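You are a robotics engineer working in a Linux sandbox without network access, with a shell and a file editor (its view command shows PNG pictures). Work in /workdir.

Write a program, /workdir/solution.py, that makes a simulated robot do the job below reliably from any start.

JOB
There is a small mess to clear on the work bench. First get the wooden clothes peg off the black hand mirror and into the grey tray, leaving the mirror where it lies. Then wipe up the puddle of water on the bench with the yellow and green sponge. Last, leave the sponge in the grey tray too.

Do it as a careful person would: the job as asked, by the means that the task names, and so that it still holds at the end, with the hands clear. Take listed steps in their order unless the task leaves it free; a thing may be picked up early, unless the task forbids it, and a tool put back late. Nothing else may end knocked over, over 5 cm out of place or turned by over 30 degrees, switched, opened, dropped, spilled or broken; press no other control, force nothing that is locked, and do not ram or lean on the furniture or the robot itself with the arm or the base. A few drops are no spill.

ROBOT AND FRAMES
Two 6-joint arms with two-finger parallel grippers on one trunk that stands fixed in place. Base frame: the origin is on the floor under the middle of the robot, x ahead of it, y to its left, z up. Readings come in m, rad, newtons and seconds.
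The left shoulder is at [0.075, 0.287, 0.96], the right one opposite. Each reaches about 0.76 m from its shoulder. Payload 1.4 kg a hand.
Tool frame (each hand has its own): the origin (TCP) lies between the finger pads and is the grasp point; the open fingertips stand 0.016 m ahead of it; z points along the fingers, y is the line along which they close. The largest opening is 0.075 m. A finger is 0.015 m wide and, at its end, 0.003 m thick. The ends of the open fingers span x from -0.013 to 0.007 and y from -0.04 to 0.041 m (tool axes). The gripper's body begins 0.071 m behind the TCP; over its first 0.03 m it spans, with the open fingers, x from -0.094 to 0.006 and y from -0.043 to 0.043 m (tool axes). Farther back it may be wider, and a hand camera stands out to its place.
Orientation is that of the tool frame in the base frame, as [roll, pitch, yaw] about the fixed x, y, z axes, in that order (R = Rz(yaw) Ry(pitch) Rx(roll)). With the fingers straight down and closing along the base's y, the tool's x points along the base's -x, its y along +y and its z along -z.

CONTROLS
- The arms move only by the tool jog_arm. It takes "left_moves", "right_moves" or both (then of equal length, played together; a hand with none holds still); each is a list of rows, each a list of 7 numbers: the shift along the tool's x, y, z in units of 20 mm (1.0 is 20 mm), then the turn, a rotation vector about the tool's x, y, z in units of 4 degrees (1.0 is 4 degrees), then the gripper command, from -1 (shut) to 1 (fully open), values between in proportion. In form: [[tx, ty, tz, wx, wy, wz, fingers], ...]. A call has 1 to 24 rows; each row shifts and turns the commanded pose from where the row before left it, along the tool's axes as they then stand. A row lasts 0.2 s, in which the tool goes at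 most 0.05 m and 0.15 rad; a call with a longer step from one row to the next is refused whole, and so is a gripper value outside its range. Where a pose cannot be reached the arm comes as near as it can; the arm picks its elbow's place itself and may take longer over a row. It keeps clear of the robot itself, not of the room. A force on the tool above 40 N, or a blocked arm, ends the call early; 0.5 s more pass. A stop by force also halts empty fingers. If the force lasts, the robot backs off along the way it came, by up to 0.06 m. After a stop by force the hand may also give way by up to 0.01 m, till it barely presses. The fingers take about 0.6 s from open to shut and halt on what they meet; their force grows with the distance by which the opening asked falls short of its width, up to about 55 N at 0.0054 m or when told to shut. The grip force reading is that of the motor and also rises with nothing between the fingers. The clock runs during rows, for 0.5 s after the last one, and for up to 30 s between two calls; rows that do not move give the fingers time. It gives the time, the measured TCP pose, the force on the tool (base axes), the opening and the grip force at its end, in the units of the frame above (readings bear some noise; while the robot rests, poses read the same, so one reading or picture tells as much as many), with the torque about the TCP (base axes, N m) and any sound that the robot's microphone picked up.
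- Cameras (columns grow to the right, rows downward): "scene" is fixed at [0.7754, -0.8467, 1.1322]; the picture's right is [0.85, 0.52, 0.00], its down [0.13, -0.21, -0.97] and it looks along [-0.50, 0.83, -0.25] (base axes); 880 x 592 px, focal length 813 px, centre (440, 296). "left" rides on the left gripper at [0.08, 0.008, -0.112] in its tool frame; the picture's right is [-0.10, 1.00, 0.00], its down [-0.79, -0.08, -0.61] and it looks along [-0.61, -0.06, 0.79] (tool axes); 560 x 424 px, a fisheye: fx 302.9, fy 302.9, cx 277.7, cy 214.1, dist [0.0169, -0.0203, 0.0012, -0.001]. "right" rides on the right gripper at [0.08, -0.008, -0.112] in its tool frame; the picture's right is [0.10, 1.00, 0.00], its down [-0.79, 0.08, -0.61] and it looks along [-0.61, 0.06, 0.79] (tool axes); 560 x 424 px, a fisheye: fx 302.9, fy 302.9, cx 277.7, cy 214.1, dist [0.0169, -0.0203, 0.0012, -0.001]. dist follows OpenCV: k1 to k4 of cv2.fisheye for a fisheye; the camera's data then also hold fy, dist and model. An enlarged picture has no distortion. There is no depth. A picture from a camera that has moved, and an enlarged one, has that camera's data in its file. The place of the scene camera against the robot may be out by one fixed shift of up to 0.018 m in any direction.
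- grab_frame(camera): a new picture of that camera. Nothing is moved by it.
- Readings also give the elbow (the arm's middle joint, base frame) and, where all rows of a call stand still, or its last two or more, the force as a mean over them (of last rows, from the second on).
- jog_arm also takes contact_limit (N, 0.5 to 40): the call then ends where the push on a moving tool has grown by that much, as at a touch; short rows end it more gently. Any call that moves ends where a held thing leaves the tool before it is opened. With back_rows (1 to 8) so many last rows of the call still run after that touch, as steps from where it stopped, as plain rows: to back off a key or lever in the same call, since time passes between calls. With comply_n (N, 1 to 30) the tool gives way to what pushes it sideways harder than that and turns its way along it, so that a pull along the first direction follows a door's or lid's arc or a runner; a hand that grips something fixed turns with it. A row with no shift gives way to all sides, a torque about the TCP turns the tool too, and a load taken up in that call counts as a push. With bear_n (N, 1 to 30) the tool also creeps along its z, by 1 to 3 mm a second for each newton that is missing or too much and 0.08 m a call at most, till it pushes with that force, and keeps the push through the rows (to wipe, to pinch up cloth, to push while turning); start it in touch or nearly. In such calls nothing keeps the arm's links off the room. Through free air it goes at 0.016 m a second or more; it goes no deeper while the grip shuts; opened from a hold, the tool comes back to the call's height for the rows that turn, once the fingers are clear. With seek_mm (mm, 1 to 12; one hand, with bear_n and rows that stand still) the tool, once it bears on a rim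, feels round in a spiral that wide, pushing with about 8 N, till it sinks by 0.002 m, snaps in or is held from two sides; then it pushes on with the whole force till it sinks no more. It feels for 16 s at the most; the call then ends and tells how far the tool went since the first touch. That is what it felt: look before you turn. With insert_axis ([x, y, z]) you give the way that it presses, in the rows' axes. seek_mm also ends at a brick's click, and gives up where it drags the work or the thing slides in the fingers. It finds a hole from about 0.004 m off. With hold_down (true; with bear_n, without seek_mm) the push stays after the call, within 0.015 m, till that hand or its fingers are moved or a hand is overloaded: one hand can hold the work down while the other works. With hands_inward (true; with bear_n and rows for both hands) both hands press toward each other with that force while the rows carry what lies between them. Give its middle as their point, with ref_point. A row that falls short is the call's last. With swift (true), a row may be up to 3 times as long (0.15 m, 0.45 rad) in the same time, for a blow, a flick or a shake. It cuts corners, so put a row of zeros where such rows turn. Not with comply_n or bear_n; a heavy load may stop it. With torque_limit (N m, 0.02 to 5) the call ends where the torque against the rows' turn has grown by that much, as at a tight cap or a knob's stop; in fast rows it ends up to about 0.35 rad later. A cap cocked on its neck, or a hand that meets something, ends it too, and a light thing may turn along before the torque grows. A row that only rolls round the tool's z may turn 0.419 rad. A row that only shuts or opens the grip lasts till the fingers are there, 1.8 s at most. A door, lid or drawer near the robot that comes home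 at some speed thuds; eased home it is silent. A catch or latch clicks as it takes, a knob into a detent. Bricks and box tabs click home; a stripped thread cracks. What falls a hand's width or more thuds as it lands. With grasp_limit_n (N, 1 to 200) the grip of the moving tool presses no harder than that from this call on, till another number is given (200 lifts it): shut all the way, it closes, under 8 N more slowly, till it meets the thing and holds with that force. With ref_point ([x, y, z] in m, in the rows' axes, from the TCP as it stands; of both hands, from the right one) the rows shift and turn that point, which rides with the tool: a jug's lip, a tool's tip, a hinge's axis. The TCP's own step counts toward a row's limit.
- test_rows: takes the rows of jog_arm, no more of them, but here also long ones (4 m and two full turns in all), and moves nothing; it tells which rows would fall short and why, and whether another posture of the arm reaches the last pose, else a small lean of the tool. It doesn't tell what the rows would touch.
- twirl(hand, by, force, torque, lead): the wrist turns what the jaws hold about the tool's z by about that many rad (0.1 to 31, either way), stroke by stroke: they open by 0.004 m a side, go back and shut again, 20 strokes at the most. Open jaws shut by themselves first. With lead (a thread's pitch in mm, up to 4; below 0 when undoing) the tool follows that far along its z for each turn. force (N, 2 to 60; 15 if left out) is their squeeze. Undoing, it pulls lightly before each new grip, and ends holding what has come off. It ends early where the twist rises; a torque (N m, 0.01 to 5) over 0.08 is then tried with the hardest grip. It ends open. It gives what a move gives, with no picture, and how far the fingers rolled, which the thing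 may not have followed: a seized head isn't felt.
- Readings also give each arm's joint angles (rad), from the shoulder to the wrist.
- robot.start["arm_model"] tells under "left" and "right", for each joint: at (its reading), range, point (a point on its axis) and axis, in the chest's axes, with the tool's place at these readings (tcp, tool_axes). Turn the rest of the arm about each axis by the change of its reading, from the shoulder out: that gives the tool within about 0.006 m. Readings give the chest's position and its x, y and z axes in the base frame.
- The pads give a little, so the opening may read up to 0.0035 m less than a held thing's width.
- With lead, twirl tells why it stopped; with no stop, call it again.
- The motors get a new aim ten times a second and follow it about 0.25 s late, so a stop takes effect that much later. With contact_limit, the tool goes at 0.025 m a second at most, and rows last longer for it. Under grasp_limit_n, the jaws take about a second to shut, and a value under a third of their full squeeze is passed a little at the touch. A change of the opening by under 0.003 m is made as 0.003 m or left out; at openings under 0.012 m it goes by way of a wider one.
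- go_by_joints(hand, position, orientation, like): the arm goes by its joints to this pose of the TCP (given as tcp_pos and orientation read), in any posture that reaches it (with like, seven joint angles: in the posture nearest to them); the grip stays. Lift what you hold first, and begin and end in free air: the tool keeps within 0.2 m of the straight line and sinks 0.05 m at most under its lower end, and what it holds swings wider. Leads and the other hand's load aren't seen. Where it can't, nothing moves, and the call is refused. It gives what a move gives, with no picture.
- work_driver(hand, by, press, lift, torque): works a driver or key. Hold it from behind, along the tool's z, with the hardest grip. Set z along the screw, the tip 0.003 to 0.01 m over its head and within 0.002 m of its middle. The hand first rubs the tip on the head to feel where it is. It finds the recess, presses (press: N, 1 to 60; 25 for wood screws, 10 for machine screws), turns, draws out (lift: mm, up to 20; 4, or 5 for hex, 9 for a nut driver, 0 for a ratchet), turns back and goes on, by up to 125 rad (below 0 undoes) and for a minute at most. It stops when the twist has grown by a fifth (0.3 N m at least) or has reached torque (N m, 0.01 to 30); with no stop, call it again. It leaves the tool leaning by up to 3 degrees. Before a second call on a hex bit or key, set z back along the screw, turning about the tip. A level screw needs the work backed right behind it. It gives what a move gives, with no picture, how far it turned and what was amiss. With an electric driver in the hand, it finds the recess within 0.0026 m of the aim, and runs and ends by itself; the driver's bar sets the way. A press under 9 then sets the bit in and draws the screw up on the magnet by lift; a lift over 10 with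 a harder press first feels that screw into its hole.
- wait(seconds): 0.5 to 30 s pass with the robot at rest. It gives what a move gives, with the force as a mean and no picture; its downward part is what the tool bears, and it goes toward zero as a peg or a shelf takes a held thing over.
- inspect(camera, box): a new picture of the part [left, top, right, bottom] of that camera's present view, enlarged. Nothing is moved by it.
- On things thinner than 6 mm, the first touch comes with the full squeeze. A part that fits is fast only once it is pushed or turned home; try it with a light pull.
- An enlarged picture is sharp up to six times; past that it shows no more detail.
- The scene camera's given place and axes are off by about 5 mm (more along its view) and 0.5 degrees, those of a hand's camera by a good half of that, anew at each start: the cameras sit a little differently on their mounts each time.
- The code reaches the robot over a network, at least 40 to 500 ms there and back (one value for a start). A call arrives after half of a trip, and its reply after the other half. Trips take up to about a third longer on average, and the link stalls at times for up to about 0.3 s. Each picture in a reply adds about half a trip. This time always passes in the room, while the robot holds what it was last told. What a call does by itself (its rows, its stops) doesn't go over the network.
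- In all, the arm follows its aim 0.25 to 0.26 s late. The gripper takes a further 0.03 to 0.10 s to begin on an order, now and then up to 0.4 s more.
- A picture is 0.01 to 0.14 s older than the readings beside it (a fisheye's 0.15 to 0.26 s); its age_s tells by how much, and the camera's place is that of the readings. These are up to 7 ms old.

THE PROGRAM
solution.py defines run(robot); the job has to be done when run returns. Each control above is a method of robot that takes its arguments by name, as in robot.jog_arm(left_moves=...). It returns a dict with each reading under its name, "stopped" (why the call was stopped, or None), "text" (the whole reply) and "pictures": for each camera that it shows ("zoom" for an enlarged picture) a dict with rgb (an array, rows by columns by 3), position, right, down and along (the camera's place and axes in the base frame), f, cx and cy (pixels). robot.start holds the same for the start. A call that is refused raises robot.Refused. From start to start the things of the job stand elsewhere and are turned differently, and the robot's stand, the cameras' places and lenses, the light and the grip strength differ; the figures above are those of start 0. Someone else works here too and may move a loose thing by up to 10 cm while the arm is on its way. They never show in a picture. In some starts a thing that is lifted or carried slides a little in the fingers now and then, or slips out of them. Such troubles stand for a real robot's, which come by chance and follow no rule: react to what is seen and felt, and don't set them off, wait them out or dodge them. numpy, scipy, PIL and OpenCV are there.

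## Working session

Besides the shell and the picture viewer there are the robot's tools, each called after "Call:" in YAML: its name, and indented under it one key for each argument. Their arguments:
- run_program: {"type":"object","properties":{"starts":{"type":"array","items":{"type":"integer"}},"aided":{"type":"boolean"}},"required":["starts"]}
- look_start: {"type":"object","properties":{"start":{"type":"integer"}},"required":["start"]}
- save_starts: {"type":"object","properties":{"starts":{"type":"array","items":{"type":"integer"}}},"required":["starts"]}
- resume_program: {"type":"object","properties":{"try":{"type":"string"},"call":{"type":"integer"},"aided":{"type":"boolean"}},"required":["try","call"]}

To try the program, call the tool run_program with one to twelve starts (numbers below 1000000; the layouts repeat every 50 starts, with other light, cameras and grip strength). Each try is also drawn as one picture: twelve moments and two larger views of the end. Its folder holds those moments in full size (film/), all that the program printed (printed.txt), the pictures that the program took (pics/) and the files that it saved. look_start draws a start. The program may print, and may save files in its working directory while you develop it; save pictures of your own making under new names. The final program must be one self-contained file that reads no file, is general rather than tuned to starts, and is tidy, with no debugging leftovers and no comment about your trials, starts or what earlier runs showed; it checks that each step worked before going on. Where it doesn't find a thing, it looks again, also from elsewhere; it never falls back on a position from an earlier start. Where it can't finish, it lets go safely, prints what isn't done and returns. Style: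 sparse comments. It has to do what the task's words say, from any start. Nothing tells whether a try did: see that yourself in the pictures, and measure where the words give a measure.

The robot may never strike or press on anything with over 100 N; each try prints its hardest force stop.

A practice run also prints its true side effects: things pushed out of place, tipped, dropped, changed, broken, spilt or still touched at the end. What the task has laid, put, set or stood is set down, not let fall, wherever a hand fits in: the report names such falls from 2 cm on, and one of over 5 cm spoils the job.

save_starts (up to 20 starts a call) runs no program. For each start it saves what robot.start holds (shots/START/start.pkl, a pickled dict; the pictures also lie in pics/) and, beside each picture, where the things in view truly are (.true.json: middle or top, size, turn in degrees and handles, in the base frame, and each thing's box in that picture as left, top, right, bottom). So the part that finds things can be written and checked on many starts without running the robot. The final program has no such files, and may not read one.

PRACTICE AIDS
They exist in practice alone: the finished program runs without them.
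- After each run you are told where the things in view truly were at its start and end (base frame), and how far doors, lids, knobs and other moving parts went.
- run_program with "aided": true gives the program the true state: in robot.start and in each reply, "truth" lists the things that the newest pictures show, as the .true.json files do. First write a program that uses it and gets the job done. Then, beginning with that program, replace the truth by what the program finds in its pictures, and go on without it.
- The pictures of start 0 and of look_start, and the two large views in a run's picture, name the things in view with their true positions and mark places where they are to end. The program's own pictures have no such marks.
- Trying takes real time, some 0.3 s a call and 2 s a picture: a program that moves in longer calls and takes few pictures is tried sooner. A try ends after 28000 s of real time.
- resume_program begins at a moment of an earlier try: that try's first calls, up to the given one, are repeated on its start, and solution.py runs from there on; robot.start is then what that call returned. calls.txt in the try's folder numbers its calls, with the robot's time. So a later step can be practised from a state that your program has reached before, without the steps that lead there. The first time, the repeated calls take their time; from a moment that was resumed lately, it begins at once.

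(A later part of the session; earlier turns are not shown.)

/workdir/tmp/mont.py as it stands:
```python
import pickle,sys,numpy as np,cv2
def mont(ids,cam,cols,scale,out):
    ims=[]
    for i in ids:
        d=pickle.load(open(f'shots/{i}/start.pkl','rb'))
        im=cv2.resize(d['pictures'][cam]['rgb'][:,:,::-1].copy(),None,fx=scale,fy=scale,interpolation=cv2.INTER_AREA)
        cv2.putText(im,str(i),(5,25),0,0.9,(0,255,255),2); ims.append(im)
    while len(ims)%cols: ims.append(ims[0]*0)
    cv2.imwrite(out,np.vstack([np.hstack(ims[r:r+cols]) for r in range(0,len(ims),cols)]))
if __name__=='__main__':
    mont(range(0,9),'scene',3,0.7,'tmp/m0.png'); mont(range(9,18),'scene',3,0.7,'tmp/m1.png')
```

View /workdir/tmp/m0.png

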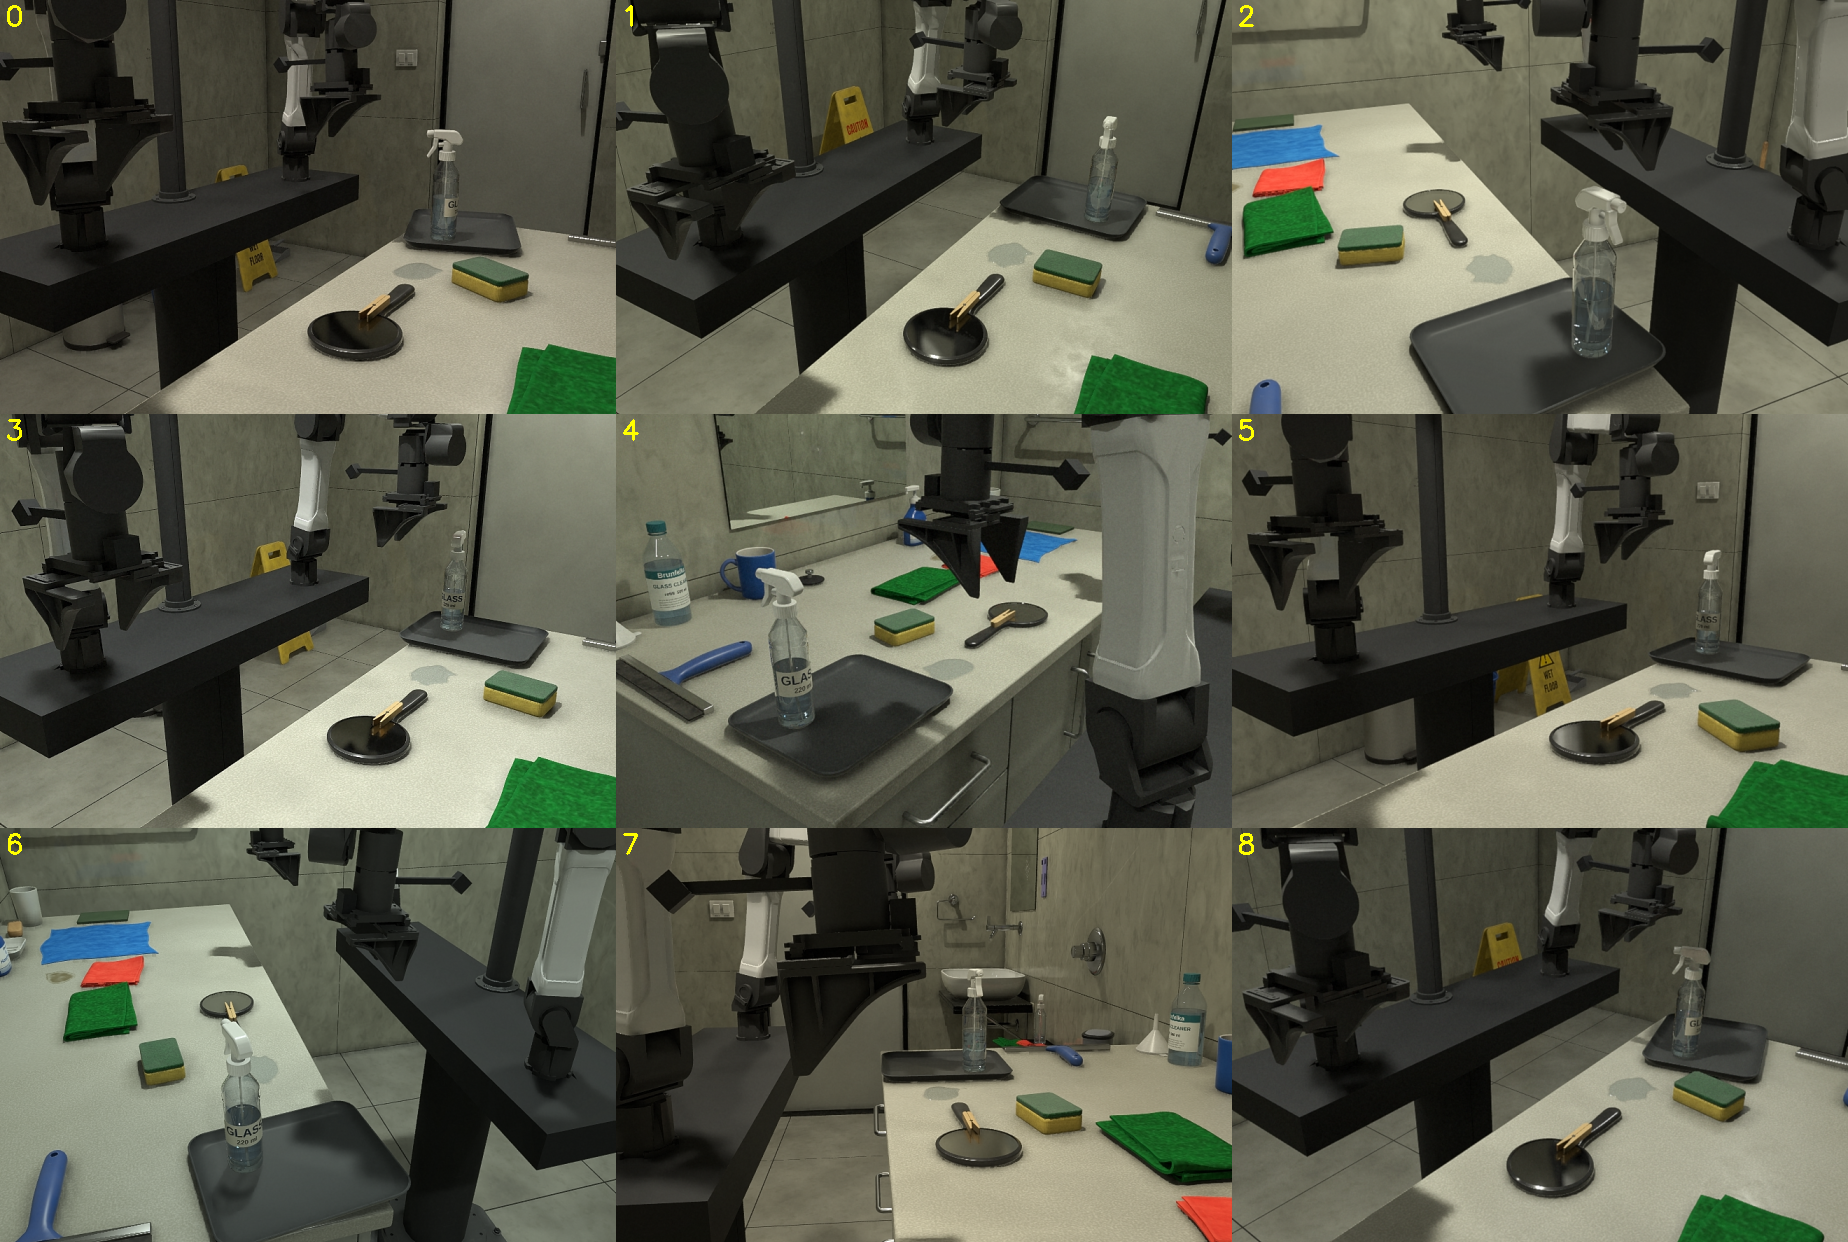

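View /workdir/tmp/m1.png

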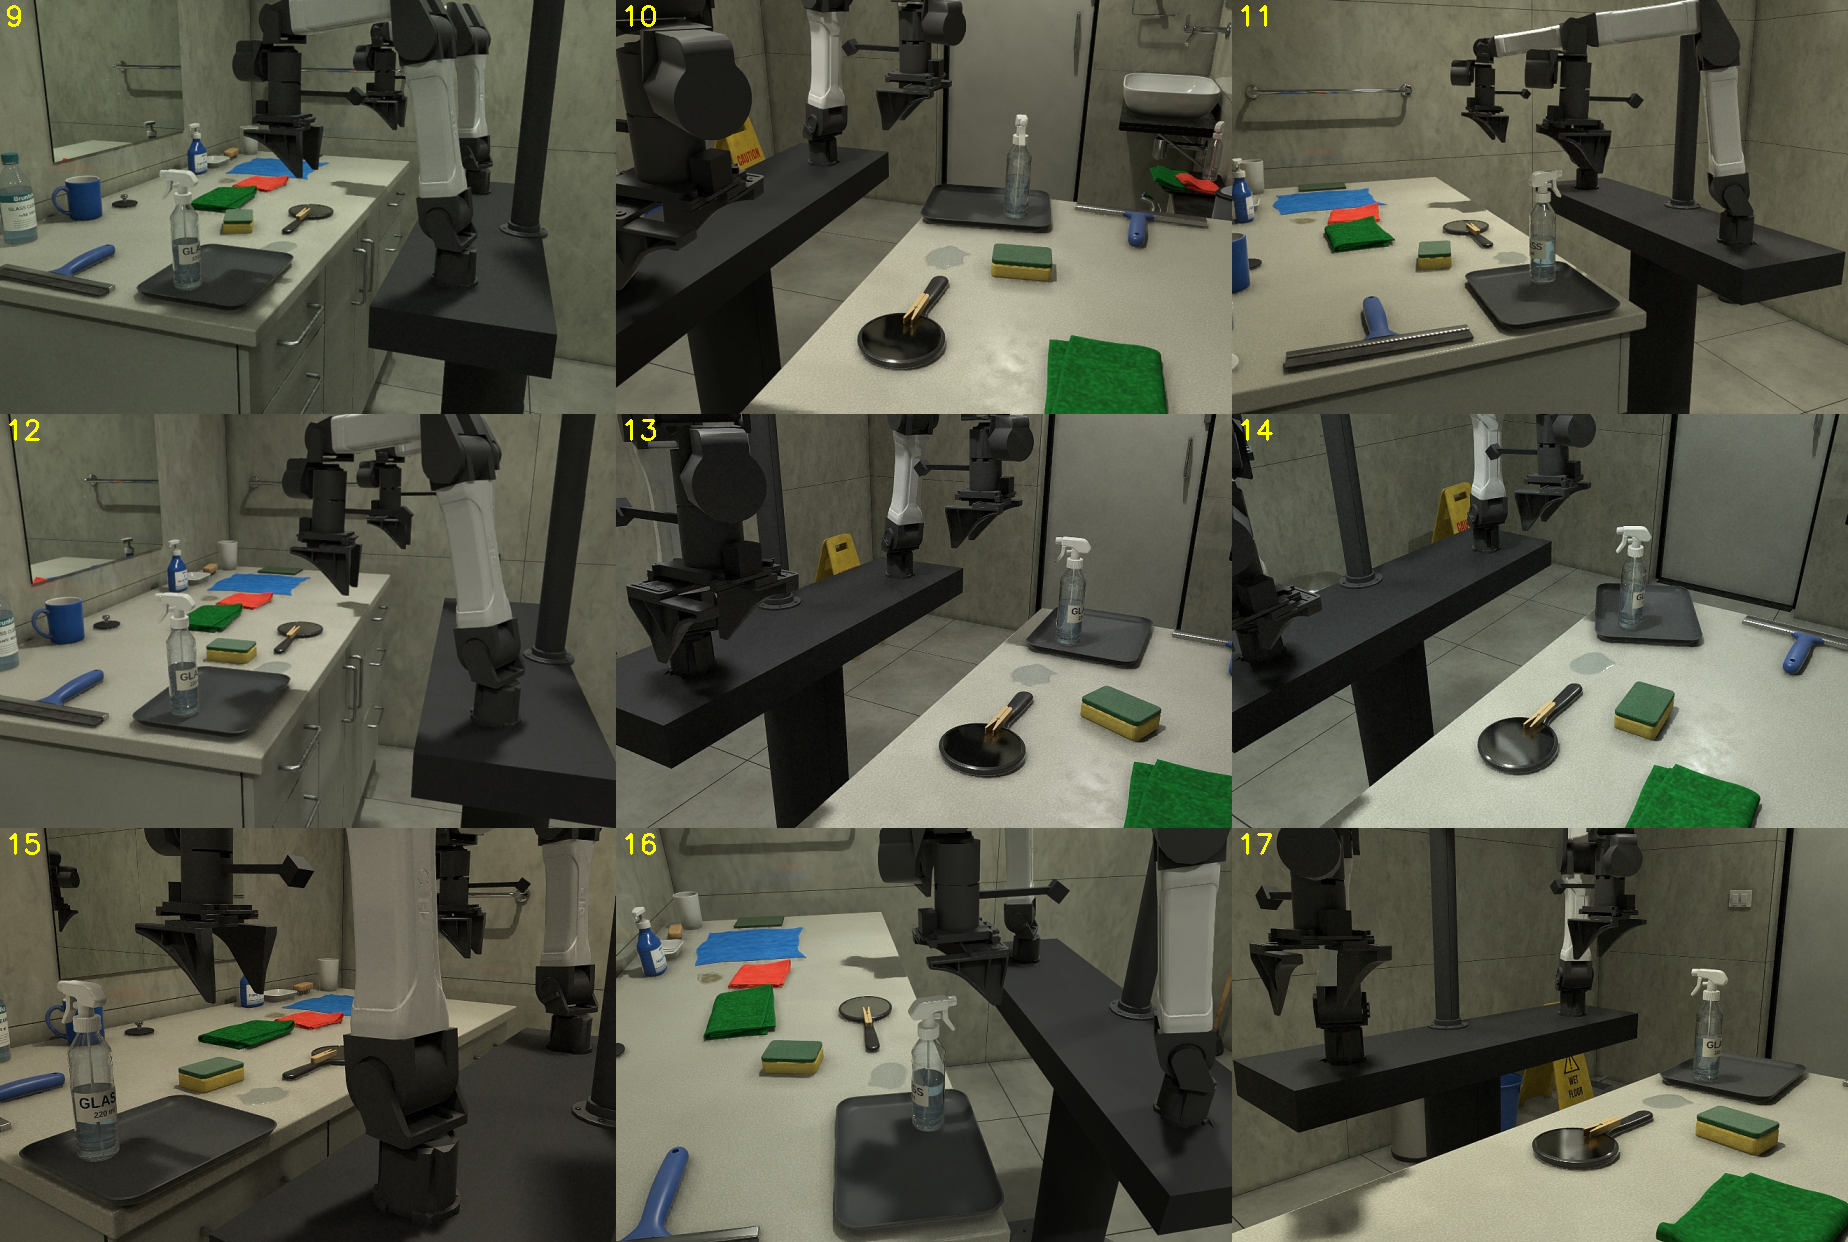

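```bash
cd /workdir; python3 -c "
import sys; sys.path.insert(0,'tmp')
from mont import mont
mont(range(0,9),'left',3,1.1,'tmp/m0.png'); mont(range(18,30),'scene',4,0.55,'tmp/m1.png')
"
python3 -c "
import json,pickle
for i in range(20,30):
    d=pickle.load(open(f'shots/{i}/start.pkl','rb'))
    print(i,d['left_tcp_pos'],d['right_tcp_pos'],d['pictures']['scene']['position'],d['pictures']['scene']['along'],d['pictures']['scene']['f'],d['chest position'])
    T={}
    for c in ['scene','left','right']:
        for t in json.load(open(f'shots/{i}/pics/000_{c}.true.json'))['things']: T[t['name']]=t
    for n,t in T.items():
        if 'trigger' in n or 'head' in n or 'jaw' in n: continue
        print('    ',n,t['centre'],t.get('size'),t.get('yaw'),t.get('foot_top_z'))
for i in range(10):
    d=pickle.load(open(f'shots/{i}/start.pkl','rb'))
    for c in ['left','right']:
        p=d['pictures'][c]; print(c,p['f'],p['fy'],p['cx'],p['cy'],p['dist'],p['rgb'].shape, d[c+'_finger_gap'])
"
```

```text
20 [0.3028, 0.1445, 1.0078] [0.2751, -0.4418, 1.0045] [ 0.61   -0.8701  1.1648] [-0.1924  0.944  -0.2681] 813.3 [-0.0002, 0.0, 0.96]
     clothes peg [0.496, -0.15, 0.817] [0.072, 0.007, 0.01] -90.0 [0.811, 0.822]
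     tray [0.494, 0.306, 0.808] [0.255, 0.205, 0.016] 14.0 [0.8, 0.816]
     sponge [0.635, -0.007, 0.816] None None None
     hand mirror [0.5, -0.15, 0.806] [0.235, 0.115, 0.012] -90.0 [0.8, 0.812]
     labelled spray bottle [0.429, 0.324, 0.886] [0.048, 0.047, 0.164] -69.0 [0.804, 0.968]
     top left drawer [0.59, 0.185, 0.667] None None None
21 [0.253, 0.1, 1.0079] [0.2549, -0.4745, 1.0058] [ 0.7382 -0.8489  1.2086] [-0.4788  0.8163 -0.3231] 813.3 [-0.0001, -0.0002, 0.9599]
     clothes peg [0.446, -0.2, 0.817] [0.072, 0.007, 0.01] -90.0 [0.811, 0.822]
     tray [0.445, 0.222, 0.808] [0.255, 0.205, 0.016] 161.0 [0.8, 0.816]
     sponge [0.59, -0.125, 0.816] None None None
     hand mirror [0.45, -0.2, 0.806] [0.235, 0.115, 0.012] -90.0 [0.8, 0.812]
     labelled spray bottle [0.489, 0.171, 0.886] [0.048, 0.047, 0.164] 78.0 [0.804, 0.968]
     top left drawer [0.54, 0.135, 0.667] None None None
22 [0.2818, 0.1786, 1.0074] [0.2874, -0.4233, 1.0036] [0.3303 0.7978 1.2189] [ 0.1288 -0.8987 -0.4192] 726.0 [0.0002, -0.0, 0.9601]
     clothes peg [0.496, -0.1, 0.817] [0.072, 0.007, 0.01] -90.0 [0.811, 0.822]
     tray [0.511, 0.268, 0.808] [0.255, 0.205, 0.016] -2.0 [0.8, 0.816]
     sponge [0.61, 0.111, 0.816] None None None
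     hand mirror [0.5, -0.1, 0.806] [0.235, 0.115, 0.012] -90.0 [0.8, 0.812]
     labelled spray bottle [0.454, 0.303, 0.886] [0.048, 0.047, 0.164] -85.0 [0.804, 0.968]
23 [0.2548, 0.0964, 1.0074] [0.2605, -0.4625, 1.0046] [ 0.8094 -0.8158  1.2591] [-0.5214  0.7633 -0.3815] 813.3 [-0.0001, -0.0001, 0.9601]
     clothes peg [0.496, -0.2, 0.817] [0.072, 0.007, 0.01] -90.0 [0.811, 0.822]
     tray [0.5, 0.241, 0.808] [0.255, 0.205, 0.016] -180.0 [0.8, 0.816]
     sponge [0.63, -0.056, 0.816] None None None
     hand mirror [0.5, -0.2, 0.806] [0.235, 0.115, 0.012] -90.0 [0.8, 0.812]
     labelled spray bottle [0.559, 0.208, 0.886] [0.048, 0.047, 0.164] 97.0 [0.804, 0.968]
24 [0.2985, 0.1534, 1.0089] [0.2821, -0.4306, 1.0057] [ 0.7596 -0.7761  1.317 ] [-0.3559  0.8367 -0.4163] 813.3 [0.0001, 0.0001, 0.96]
     clothes peg [0.496, -0.1, 0.817] [0.072, 0.007, 0.01] -90.0 [0.811, 0.822]
     tray [0.487, 0.286, 0.808] [0.255, 0.205, 0.016] 169.0 [0.8, 0.816]
     sponge [0.628, 0.016, 0.816] None None None
     hand mirror [0.5, -0.1, 0.806] [0.235, 0.115, 0.012] -90.0 [0.8, 0.812]
     labelled spray bottle [0.538, 0.242, 0.886] [0.048, 0.047, 0.164] 86.0 [0.804, 0.968]
25 [0.2588, 0.0832, 1.0074] [0.2444, -0.4892, 1.0062] [ 0.9262 -0.7921  1.1556] [-0.6519  0.7073 -0.2735] 813.3 [-0.0001, 0.0, 0.9599]
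     clothes peg [0.496, -0.25, 0.817] [0.072, 0.007, 0.01] -90.0 [0.811, 0.822]
     tray [0.489, 0.19, 0.808] [0.255, 0.205, 0.016] 14.0 [0.8, 0.816]
     sponge [0.613, -0.144, 0.816] None None None
     hand mirror [0.5, -0.25, 0.806] [0.235, 0.115, 0.012] -90.0 [0.8, 0.812]
     labelled spray bottle [0.424, 0.208, 0.886] [0.048, 0.047, 0.164] -69.0 [0.804, 0.968]
26 [0.2597, 0.0879, 1.0072] [0.2534, -0.4696, 1.0043] [ 0.4763 -0.8576  1.3086] [ 0.0014  0.9028 -0.4301] 792.1 [0.0, 0.0002, 0.9601]
     clothes peg [0.446, -0.2, 0.817] [0.072, 0.007, 0.01] -90.0 [0.811, 0.822]
     tray [0.47, 0.223, 0.808] [0.255, 0.205, 0.016] 92.0 [0.8, 0.816]
     sponge [0.579, -0.111, 0.816] None None None
     hand mirror [0.45, -0.2, 0.806] [0.235, 0.115, 0.012] -90.0 [0.8, 0.812]
     labelled spray bottle [0.439, 0.163, 0.886] [0.048, 0.047, 0.164] 9.0 [0.804, 0.968]
     top left drawer [0.54, 0.135, 0.667] None None None
27 [0.3025, 0.1385, 1.0077] [0.2782, -0.4417, 1.0057] [0.8979 0.6838 1.1589] [-0.6033 -0.7489 -0.2744] 813.3 [0.0001, -0.0002, 0.96]
     clothes peg [0.496, -0.15, 0.817] [0.072, 0.007, 0.01] -90.0 [0.811, 0.822]
     tray [0.501, 0.255, 0.808] [0.255, 0.205, 0.016] -5.0 [0.8, 0.816]
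     sponge [0.608, 0.048, 0.816] None None None
     hand mirror [0.5, -0.15, 0.806] [0.235, 0.115, 0.012] -90.0 [0.8, 0.812]
     labelled spray bottle [0.445, 0.293, 0.886] [0.048, 0.047, 0.164] -88.0 [0.804, 0.968]
     top left drawer [0.59, 0.185, 0.667] None None None
28 [0.3096, 0.2456, 1.0069] [0.2895, -0.4209, 1.0046] [0.8283 0.7424 1.3126] [-0.5414 -0.7096 -0.451 ] 813.3 [0.0, 0.0, 0.96]
     clothes peg [0.446, -0.1, 0.817] [0.072, 0.007, 0.01] -90.0 [0.811, 0.822]
     tray [0.444, 0.308, 0.808] [0.255, 0.205, 0.016] 19.0 [0.8, 0.816]
     sponge [0.583, 0.066, 0.816] None None None
     hand mirror [0.45, -0.1, 0.806] [0.235, 0.115, 0.012] -90.0 [0.8, 0.812]
     labelled spray bottle [0.378, 0.32, 0.886] [0.048, 0.047, 0.164] -64.0 [0.804, 0.968]
     top left drawer [0.54, 0.235, 0.667] None None None
     cleaning cloth [0.689, -0.396, 0.806] None None None
29 [0.288, 0.1671, 1.0074] [0.2733, -0.4488, 1.0054] [0.6837 0.8192 1.15  ] [-0.2945 -0.9081 -0.2978] 802.8 [-0.0001, 0.0001, 0.96]
     clothes peg [0.496, -0.15, 0.817] [0.072, 0.007, 0.01] -90.0 [0.811, 0.822]
     tray [0.528, 0.253, 0.808] [0.255, 0.205, 0.016] 81.0 [0.8, 0.816]
     sponge [0.645, -0.013, 0.816] None None None
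     hand mirror [0.5, -0.15, 0.806] [0.235, 0.115, 0.012] -90.0 [0.8, 0.812]
     labelled spray bottle [0.486, 0.201, 0.886] [0.048, 0.047, 0.164] -2.0 [0.804, 0.968]
left 302.9 302.9 277.7 214.1 [ 0.0169 -0.0203  0.0012 -0.001 ] (424, 560, 3) 0.0749
right 302.9 302.9 277.7 214.1 [ 0.0169 -0.0203  0.0012 -0.001 ] (424, 560, 3) 0.0749
left 302.9 302.9 277.7 214.1 [ 0.0169 -0.0203  0.0012 -0.001 ] (424, 560, 3) 0.0749
right 302.9 302.9 277.7 214.1 [ 0.0169 -0.0203  0.0012 -0.001 ] (424, 560, 3) 0.0749
left 302.9 302.9 277.7 214.1 [ 0.0169 -0.0203  0.0012 -0.001 ] (424, 560, 3) 0.075
right 302.9 302.9 277.7 214.1 [ 0.0169 -0.0203  0.0012 -0.001 ] (424, 560, 3) 0.075
left 302.9 302.9 277.7 214.1 [ 0.0169 -0.0203  0.0012 -0.001 ] (424, 560, 3) 0.0749
right 302.9 302.9 277.7 214.1 [ 0.0169 -0.0203  0.0012 -0.001 ] (424, 560, 3) 0.0749
left 302.9 302.9 277.7 214.1 [ 0.0169 -0.0203  0.0012 -0.001 ] (424, 560, 3) 0.075
right 302.9 302.9 277.7 214.1 [ 0.0169 -0.0203  0.0012 -0.001 ] (424, 560, 3) 0.075
left 302.9 302.9 277.7 214.1 [ 0.0169 -0.0203  0.0012 -0.001 ] (424, 560, 3) 0.075
right 302.9 302.9 277.7 214.1 [ 0.0169 -0.0203  0.0012 -0.001 ] (424, 560, 3) 0.075
left 302.9 302.9 277.7 214.1 [ 0.0169 -0.0203  0.0012 -0.001 ] (424, 560, 3) 0.075
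right 302.9 302.9 277.7 214.1 [ 0.0169 -0.0203  0.0012 -0.001 ] (424, 560, 3) 0.075
left 302.9 302.9 277.7 214.1 [ 0.0169 -0.0203  0.0012 -0.001 ] (424, 560, 3) 0.075
right 302.9 302.9 277.7 214.1 [ 0.0169 -0.0203  0.0012 -0.001 ] (424, 560, 3) 0.075
left 302.9 302.9 277.7 214.1 [ 0.0169 -0.0203  0.0012 -0.001 ] (424, 560, 3) 0.075
right 302.9 302.9 277.7 214.1 [ 0.0169 -0.0203  0.0012 -0.001 ] (424, 560, 3) 0.075
left 302.9 302.9 277.7 214.1 [ 0.0169 -0.0203  0.0012 -0.001 ] (424, 560, 3) 0.0749
right 302.9 302.9 277.7 214.1 [ 0.0169 -0.0203  0.0012 -0.001 ] (424, 560, 3) 0.0749
```

View /workdir/tmp/m0.png

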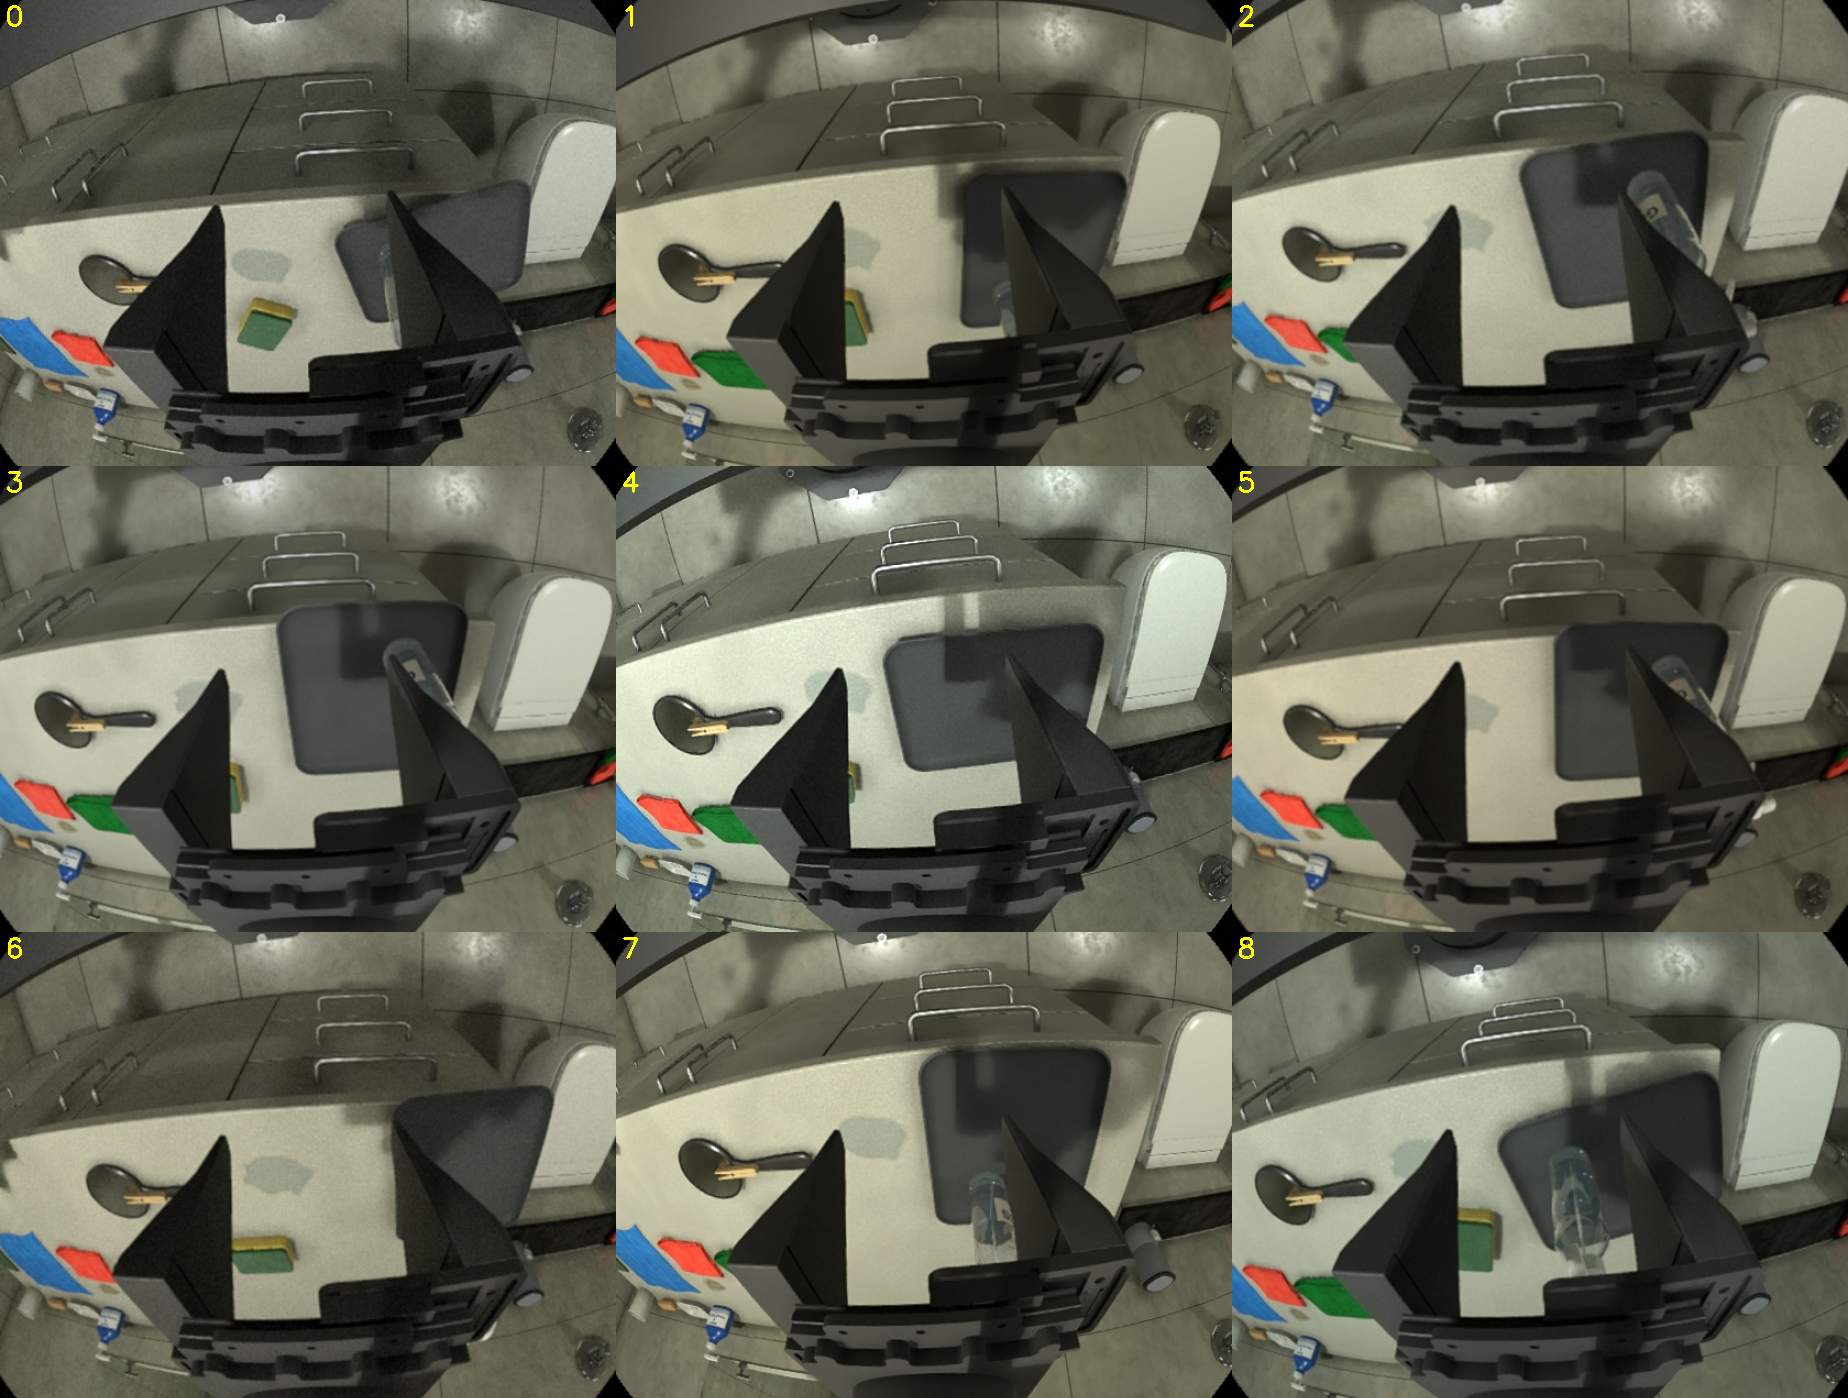

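View /workdir/tmp/m1.png

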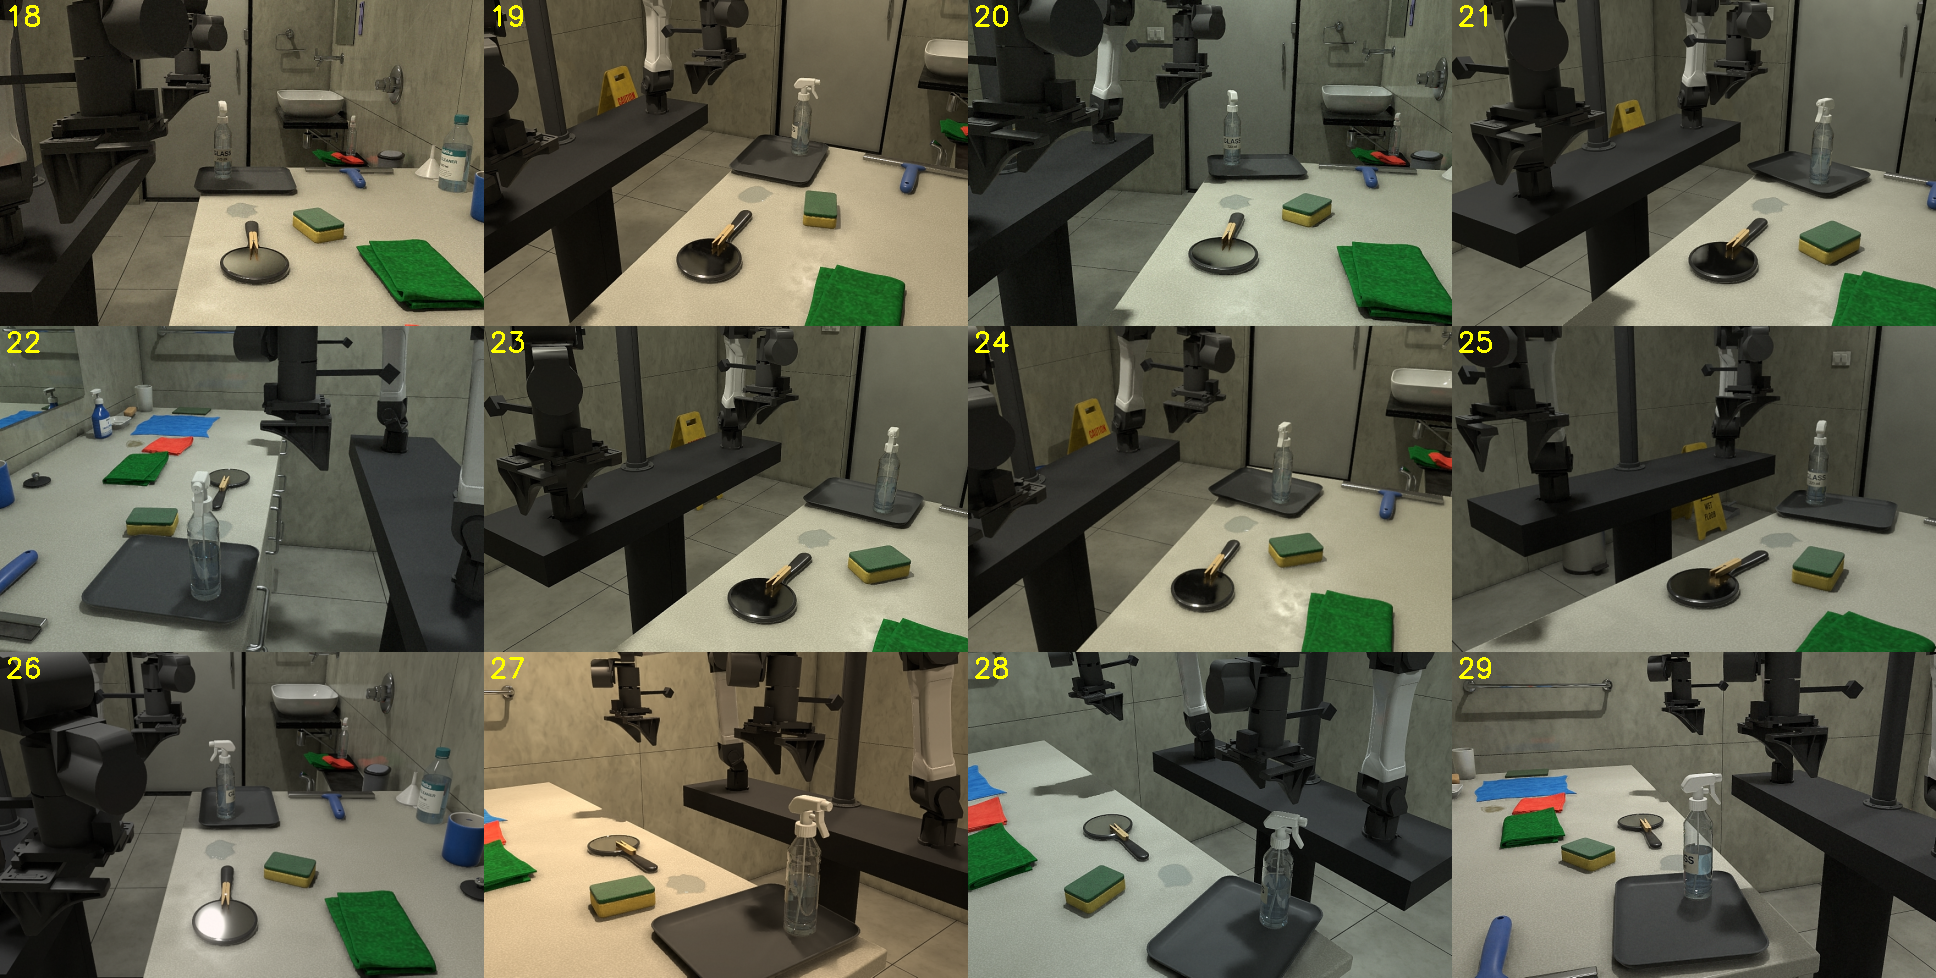

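```bash
cd /workdir; cat > tmp/kin.py <<'E'
import numpy as np, pickle
from scipy.spatial.transform import Rotation as Rot
def rv(v): return Rot.from_rotvec(v).as_matrix()
def axrot(a,t):
    K=np.array([[0,-a[2],a[1]],[a[2],0,-a[0]],[-a[1],a[0],0]]); return np.eye(3)+np.sin(t)*K+(1-np.cos(t))*K@K
class Kin:
    def __init__(s,start,side):
        m=start['arm_model'][side]; k=[0,1,3,4,5,6]
        c=np.array(start['chest position'])
        s.q0=np.array(m['at'])[k]; s.rng=np.array(m['range'])[k]; s.pt=np.array(m['point'])[k]+c
        s.ax=np.array(m['axis'])[k]; s.ax/=np.linalg.norm(s.ax,axis=1)[:,None]
        s.p0=np.array(m['tcp'])+c; s.R0=Rot.from_matrix(np.array(m['tool_axes']).T).as_matrix()
    def fk(s,q):
        R=np.eye(3); t=np.zeros(3); P=[];A=[]
        for i in range(6):
            P.append(R@s.pt[i]+t); A.append(R@s.ax[i])
            Ri=axrot(s.ax[i],q[i]-s.q0[i]); t=R@(s.pt[i]-Ri@s.pt[i])+t; R=R@Ri
        return R@s.p0+t,R@s.R0,np.array(P),np.array(A)
if __name__=='__main__':
    d=pickle.load(open('shots/0/start.pkl','rb'))
    np.set_printoptions(precision=4,suppress=True)
    for side in ['left','right']:
        k=Kin(d,side)
        for q in ([0,0,np.pi/2,np.pi/2,np.pi/2,0],[0,0,0,0,np.pi/2,0],[0,np.pi/2,0,0,np.pi/2,0]):
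            p,R,P,A=k.fk(np.array(q)); print(side,q,p,'\n',R,'\n',np.hstack([P,A]))
E
python3 tmp/kin.py
```

```text
left [0, 0, 1.5707963267948966, 1.5707963267948966, 1.5707963267948966, 0] [0.281  0.3002 1.0436] 
 [[-1.      0.     -0.0002]
 [ 0.      1.      0.    ]
 [ 0.0002  0.     -1.    ]] 
 [[ 0.06    0.3002  0.9191  0.      0.     -1.    ]
 [ 0.08    0.3002  0.96   -0.      1.      0.    ]
 [ 0.08    0.3002  1.224  -0.      1.      0.    ]
 [ 0.325   0.3002  1.2839 -0.      1.     -0.    ]
 [ 0.3646  0.3002  1.21    1.      0.     -0.0002]
 [ 0.325   0.3002  1.1746  0.0002 -0.      1.    ]]
left [0, 0, 0, 0, 1.5707963267948966, 0] [0.0642 0.3002 1.7093] 
 [[ 1.     -0.      0.0002]
 [ 0.      1.      0.    ]
 [-0.0002 -0.      1.    ]] 
 [[ 0.06    0.3002  0.9191  0.      0.     -1.    ]
 [ 0.08    0.3002  0.96   -0.      1.      0.    ]
 [ 0.08    0.3002  1.224  -0.      1.      0.    ]
 [ 0.0201  0.3002  1.469  -0.      1.     -0.    ]
 [-0.0194  0.3002  1.5429 -1.     -0.      0.0002]
 [ 0.0201  0.3002  1.5783 -0.0002 -0.     -1.    ]]
left [0, 1.5707963267948966, 0, 0, 1.5707963267948966, 0] [0.8293 0.3002 0.9758] 
 [[-0.0002 -0.      1.    ]
 [ 0.      1.      0.    ]
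 [-1.      0.     -0.0002]] 
 [[ 0.06    0.3002  0.9191  0.      0.     -1.    ]
 [ 0.08    0.3002  0.96   -0.      1.      0.    ]
 [ 0.344   0.3002  0.9599 -0.      1.      0.    ]
 [ 0.589   0.3002  1.0199 -0.      1.     -0.    ]
 [ 0.6629  0.3002  1.0594  0.0002  0.      1.    ]
 [ 0.6983  0.3002  1.0199 -1.     -0.      0.0002]]
right [0, 0, 1.5707963267948966, 1.5707963267948966, 1.5707963267948966, 0] [ 0.281  -0.2998  1.0437] 
 [[-1.      0.0001 -0.0001]
 [ 0.0001  1.      0.0001]
 [ 0.0001  0.0001 -1.    ]] 
 [[ 0.06   -0.2998  0.9191  0.      0.      1.    ]
 [ 0.08   -0.2998  0.96    0.0001  1.      0.    ]
 [ 0.08   -0.2997  1.224   0.0001  1.     -0.    ]
 [ 0.3251 -0.2998  1.284   0.0001  1.      0.    ]
 [ 0.3645 -0.2998  1.21   -1.      0.0001  0.0001]
 [ 0.325  -0.2998  1.1747 -0.0001  0.0001 -1.    ]]
right [0, 0, 0, 0, 1.5707963267948966, 0] [ 0.064  -0.2998  1.7093] 
 [[ 1.      0.0001  0.0001]
 [-0.0001  1.      0.0001]
 [-0.0001 -0.0001  1.    ]] 
 [[ 0.06   -0.2998  0.9191  0.      0.      1.    ]
 [ 0.08   -0.2998  0.96    0.0001  1.      0.    ]
 [ 0.08   -0.2997  1.224   0.0001  1.     -0.    ]
 [ 0.02   -0.2998  1.469   0.0001  1.      0.    ]
 [-0.0195 -0.2998  1.543   1.     -0.0001 -0.0001]
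 [ 0.02   -0.2998  1.5783  0.0001  0.0001  1.    ]]
right [0, 1.5707963267948966, 0, 0, 1.5707963267948966, 0] [ 0.8293 -0.2998  0.976 ] 
 [[-0.0001  0.      1.    ]
 [-0.      1.     -0.    ]
 [-1.     -0.     -0.0001]] 
 [[ 0.06   -0.2998  0.9191  0.      0.      1.    ]
 [ 0.08   -0.2998  0.96    0.0001  1.      0.    ]
 [ 0.344  -0.2998  0.96    0.0001  1.     -0.    ]
 [ 0.589  -0.2998  1.02    0.0001  1.     -0.    ]
 [ 0.663  -0.2998  1.0595 -0.0001  0.     -1.    ]
 [ 0.6983 -0.2998  1.02    1.     -0.     -0.0001]]
```

```bash
cd /workdir; python3 -c "
import pickle,cv2,numpy as np
ims=[]
for i,box in [(7,(0,0,480,400)),(15,(150,0,500,300)),(11,(280,0,800,360)),(3,(0,0,300,340))]:
    d=pickle.load(open(f'shots/{i}/start.pkl','rb')); im=d['pictures']['scene']['rgb'][box[1]:box[3],box[0]:box[2],::-1]
    im=(255*(im/255.)**0.55).astype(np.uint8)
    s=620/im.shape[0]; ims.append(cv2.resize(im,(int(im.shape[1]*s),620),interpolation=cv2.INTER_CUBIC))
a=np.hstack(ims[:2]); b=np.hstack(ims[2:]); w=max(a.shape[1],b.shape[1])
pad=lambda x: np.pad(x,((0,0),(0,w-x.shape[1]),(0,0)))
cv2.imwrite('tmp/m0.png',np.vstack([pad(a),pad(b)]))
"
```

```text
(no output)
```

View /workdir/tmp/m0.png

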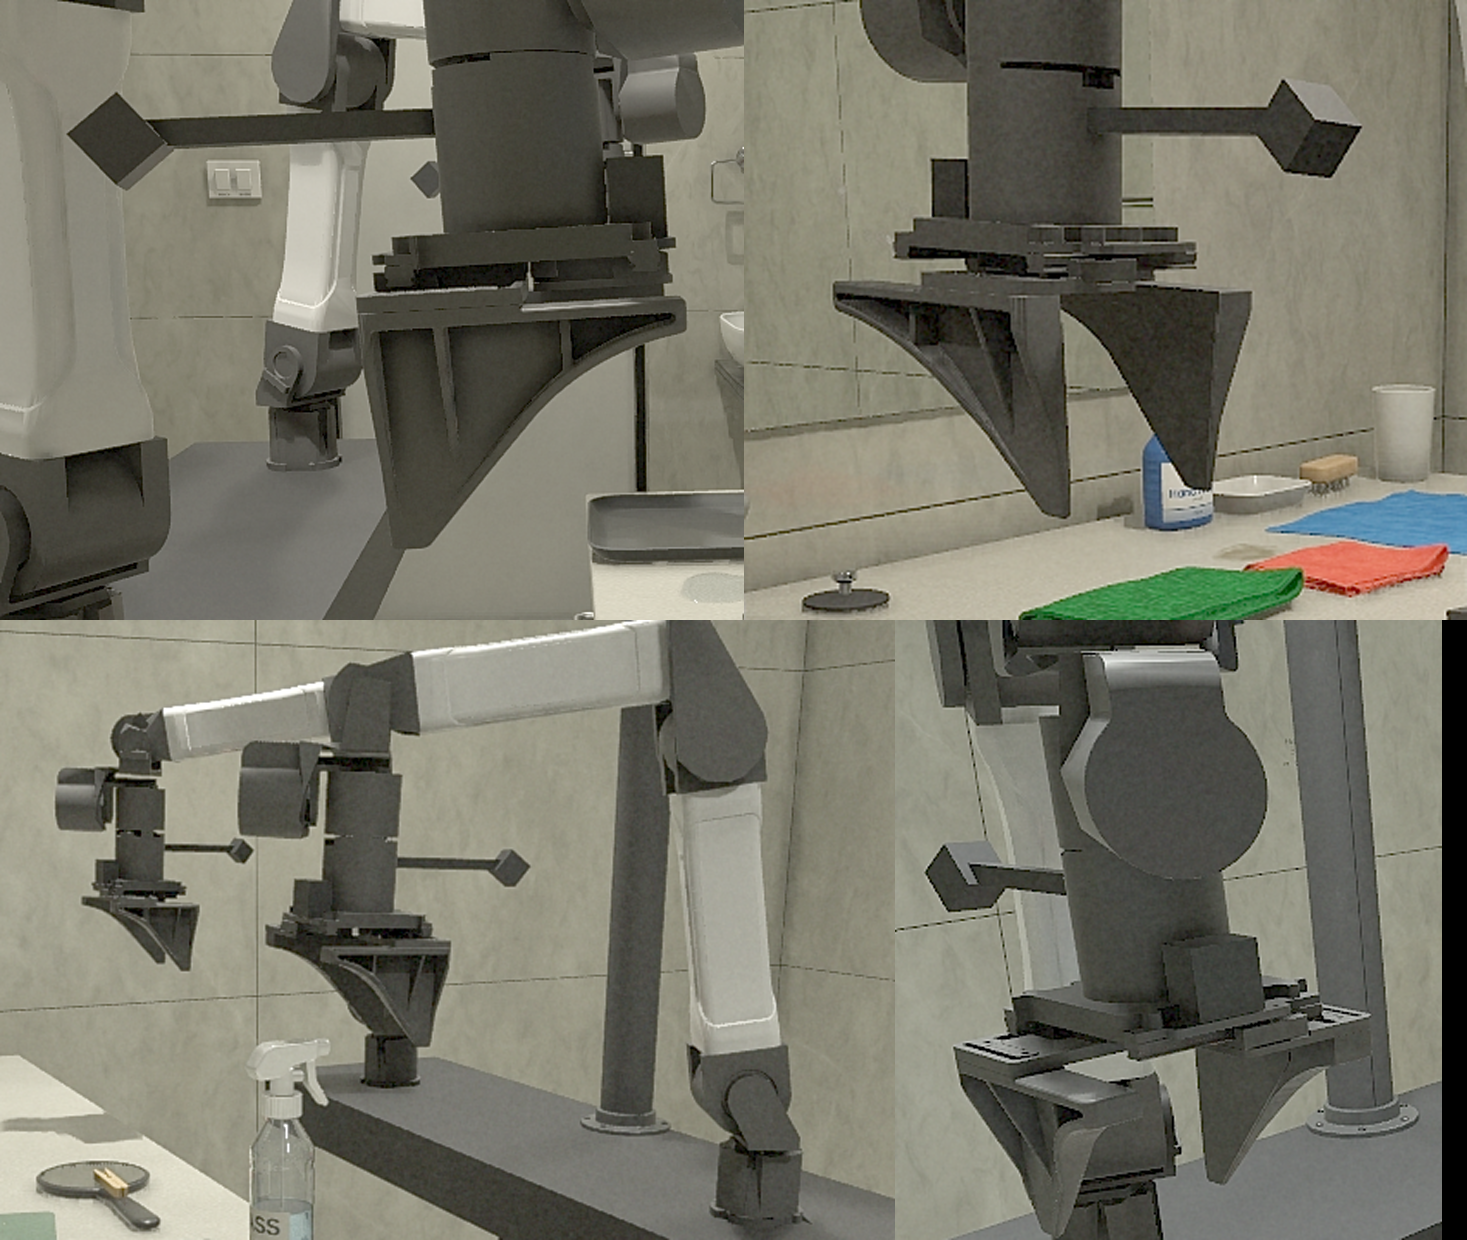

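```bash
cd /workdir; cat > solution.py <<'E'
import numpy as np, os, sys, time, pickle
from scipy.spatial.transform import Rotation as Rot
def run(robot):
    print(os.getcwd(), os.path.exists('/workdir/tmp/kin.py'), sys.version, [a for a in dir(robot) if not a.startswith('_')])
    def show(tag,r):
        s='right'
        print(tag,r['clock'],r[s+'_tcp_pos'],r[s+'_orientation'],r[s+'_contact_force'],r[s+'_finger_gap'],r['stopped'],list(r.get('pictures',{}).keys()))
    show('start',robot.start)
    t=time.time()
    r=robot.jog_arm(right_moves=[[0,0,0,0,0,0,1]]); show('zero',r); print(r['text'],time.time()-t); print(r.keys())
    for i in range(3):
        r=robot.jog_arm(right_moves=[[0,0,0,0,0,0,1]]); show('zero',r)
    r=robot.jog_arm(right_moves=[[0,1,0,0,0,0,1]]*10); show('y+0.2',r)
    r=robot.wait(seconds=1); show('wait',r)
    r=robot.jog_arm(right_moves=[[-1,0,0,0,0,0,1]]*8); show('x+0.16',r)
    r=robot.wait(seconds=1); show('wait',r)
    for i in range(6):
        r=robot.jog_arm(right_moves=[[0,0,0.1,0,0,0,1]]); show('z-2mm',r)
    for i in range(6):
        r=robot.jog_arm(right_moves=[[0,0,-0.1,0,0,0,1]]); show('z+2mm',r)
    for i in range(5):
        r=robot.jog_arm(right_moves=[[0,0.1,0,0,0,0,1]]); show('y+2mm',r)
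    for i in range(5):
        r=robot.jog_arm(right_moves=[[0,-0.1,0,0,0,0,1]]); show('y-2mm',r)
    t=time.time(); r=robot.grab_frame(camera='right'); print(r['text'],r.keys(),time.time()-t)
    r=robot.inspect(camera='right',box=[180,150,380,300]); print(r['text'],{k:(v if k!='rgb' else v.shape) for k,v in r['pictures']['zoom'].items()})
    r=robot.inspect(camera='scene',box=[440,350,780,520]); print(r['text'],{k:(v if k!='rgb' else v.shape) for k,v in r['pictures']['zoom'].items()})
    r=robot.test_rows(right_moves=[[-10,0,0,0,0,0,1]]); print(r)
    r=robot.go_by_joints(hand='right',position=[0.42,-0.35,0.9],orientation=[np.pi,0,np.pi]); show('joints',r)
    r=robot.jog_arm(right_moves=[[0,0,0.5,0,0,0,-1]]*12,contact_limit=4); show('touch',r); print(r['text'])
    for i in range(3):
        r=robot.jog_arm(right_moves=[[0,0,0,0,0,0,-1]]); show('zero',r)
    for i in range(4):
        r=robot.jog_arm(right_moves=[[0,0,0.25,0,0,0,-1]]); show('z-5',r)
    for i in range(8):
        r=robot.jog_arm(right_moves=[[0,0,-0.25,0,0,0,-1]]); show('z+5',r)
    r=robot.jog_arm(right_moves=[[0,0,-2,0,0,0,1]]*3); show('up',r)
    print(r.get('truth'))
E
```

```text
(no output)
```

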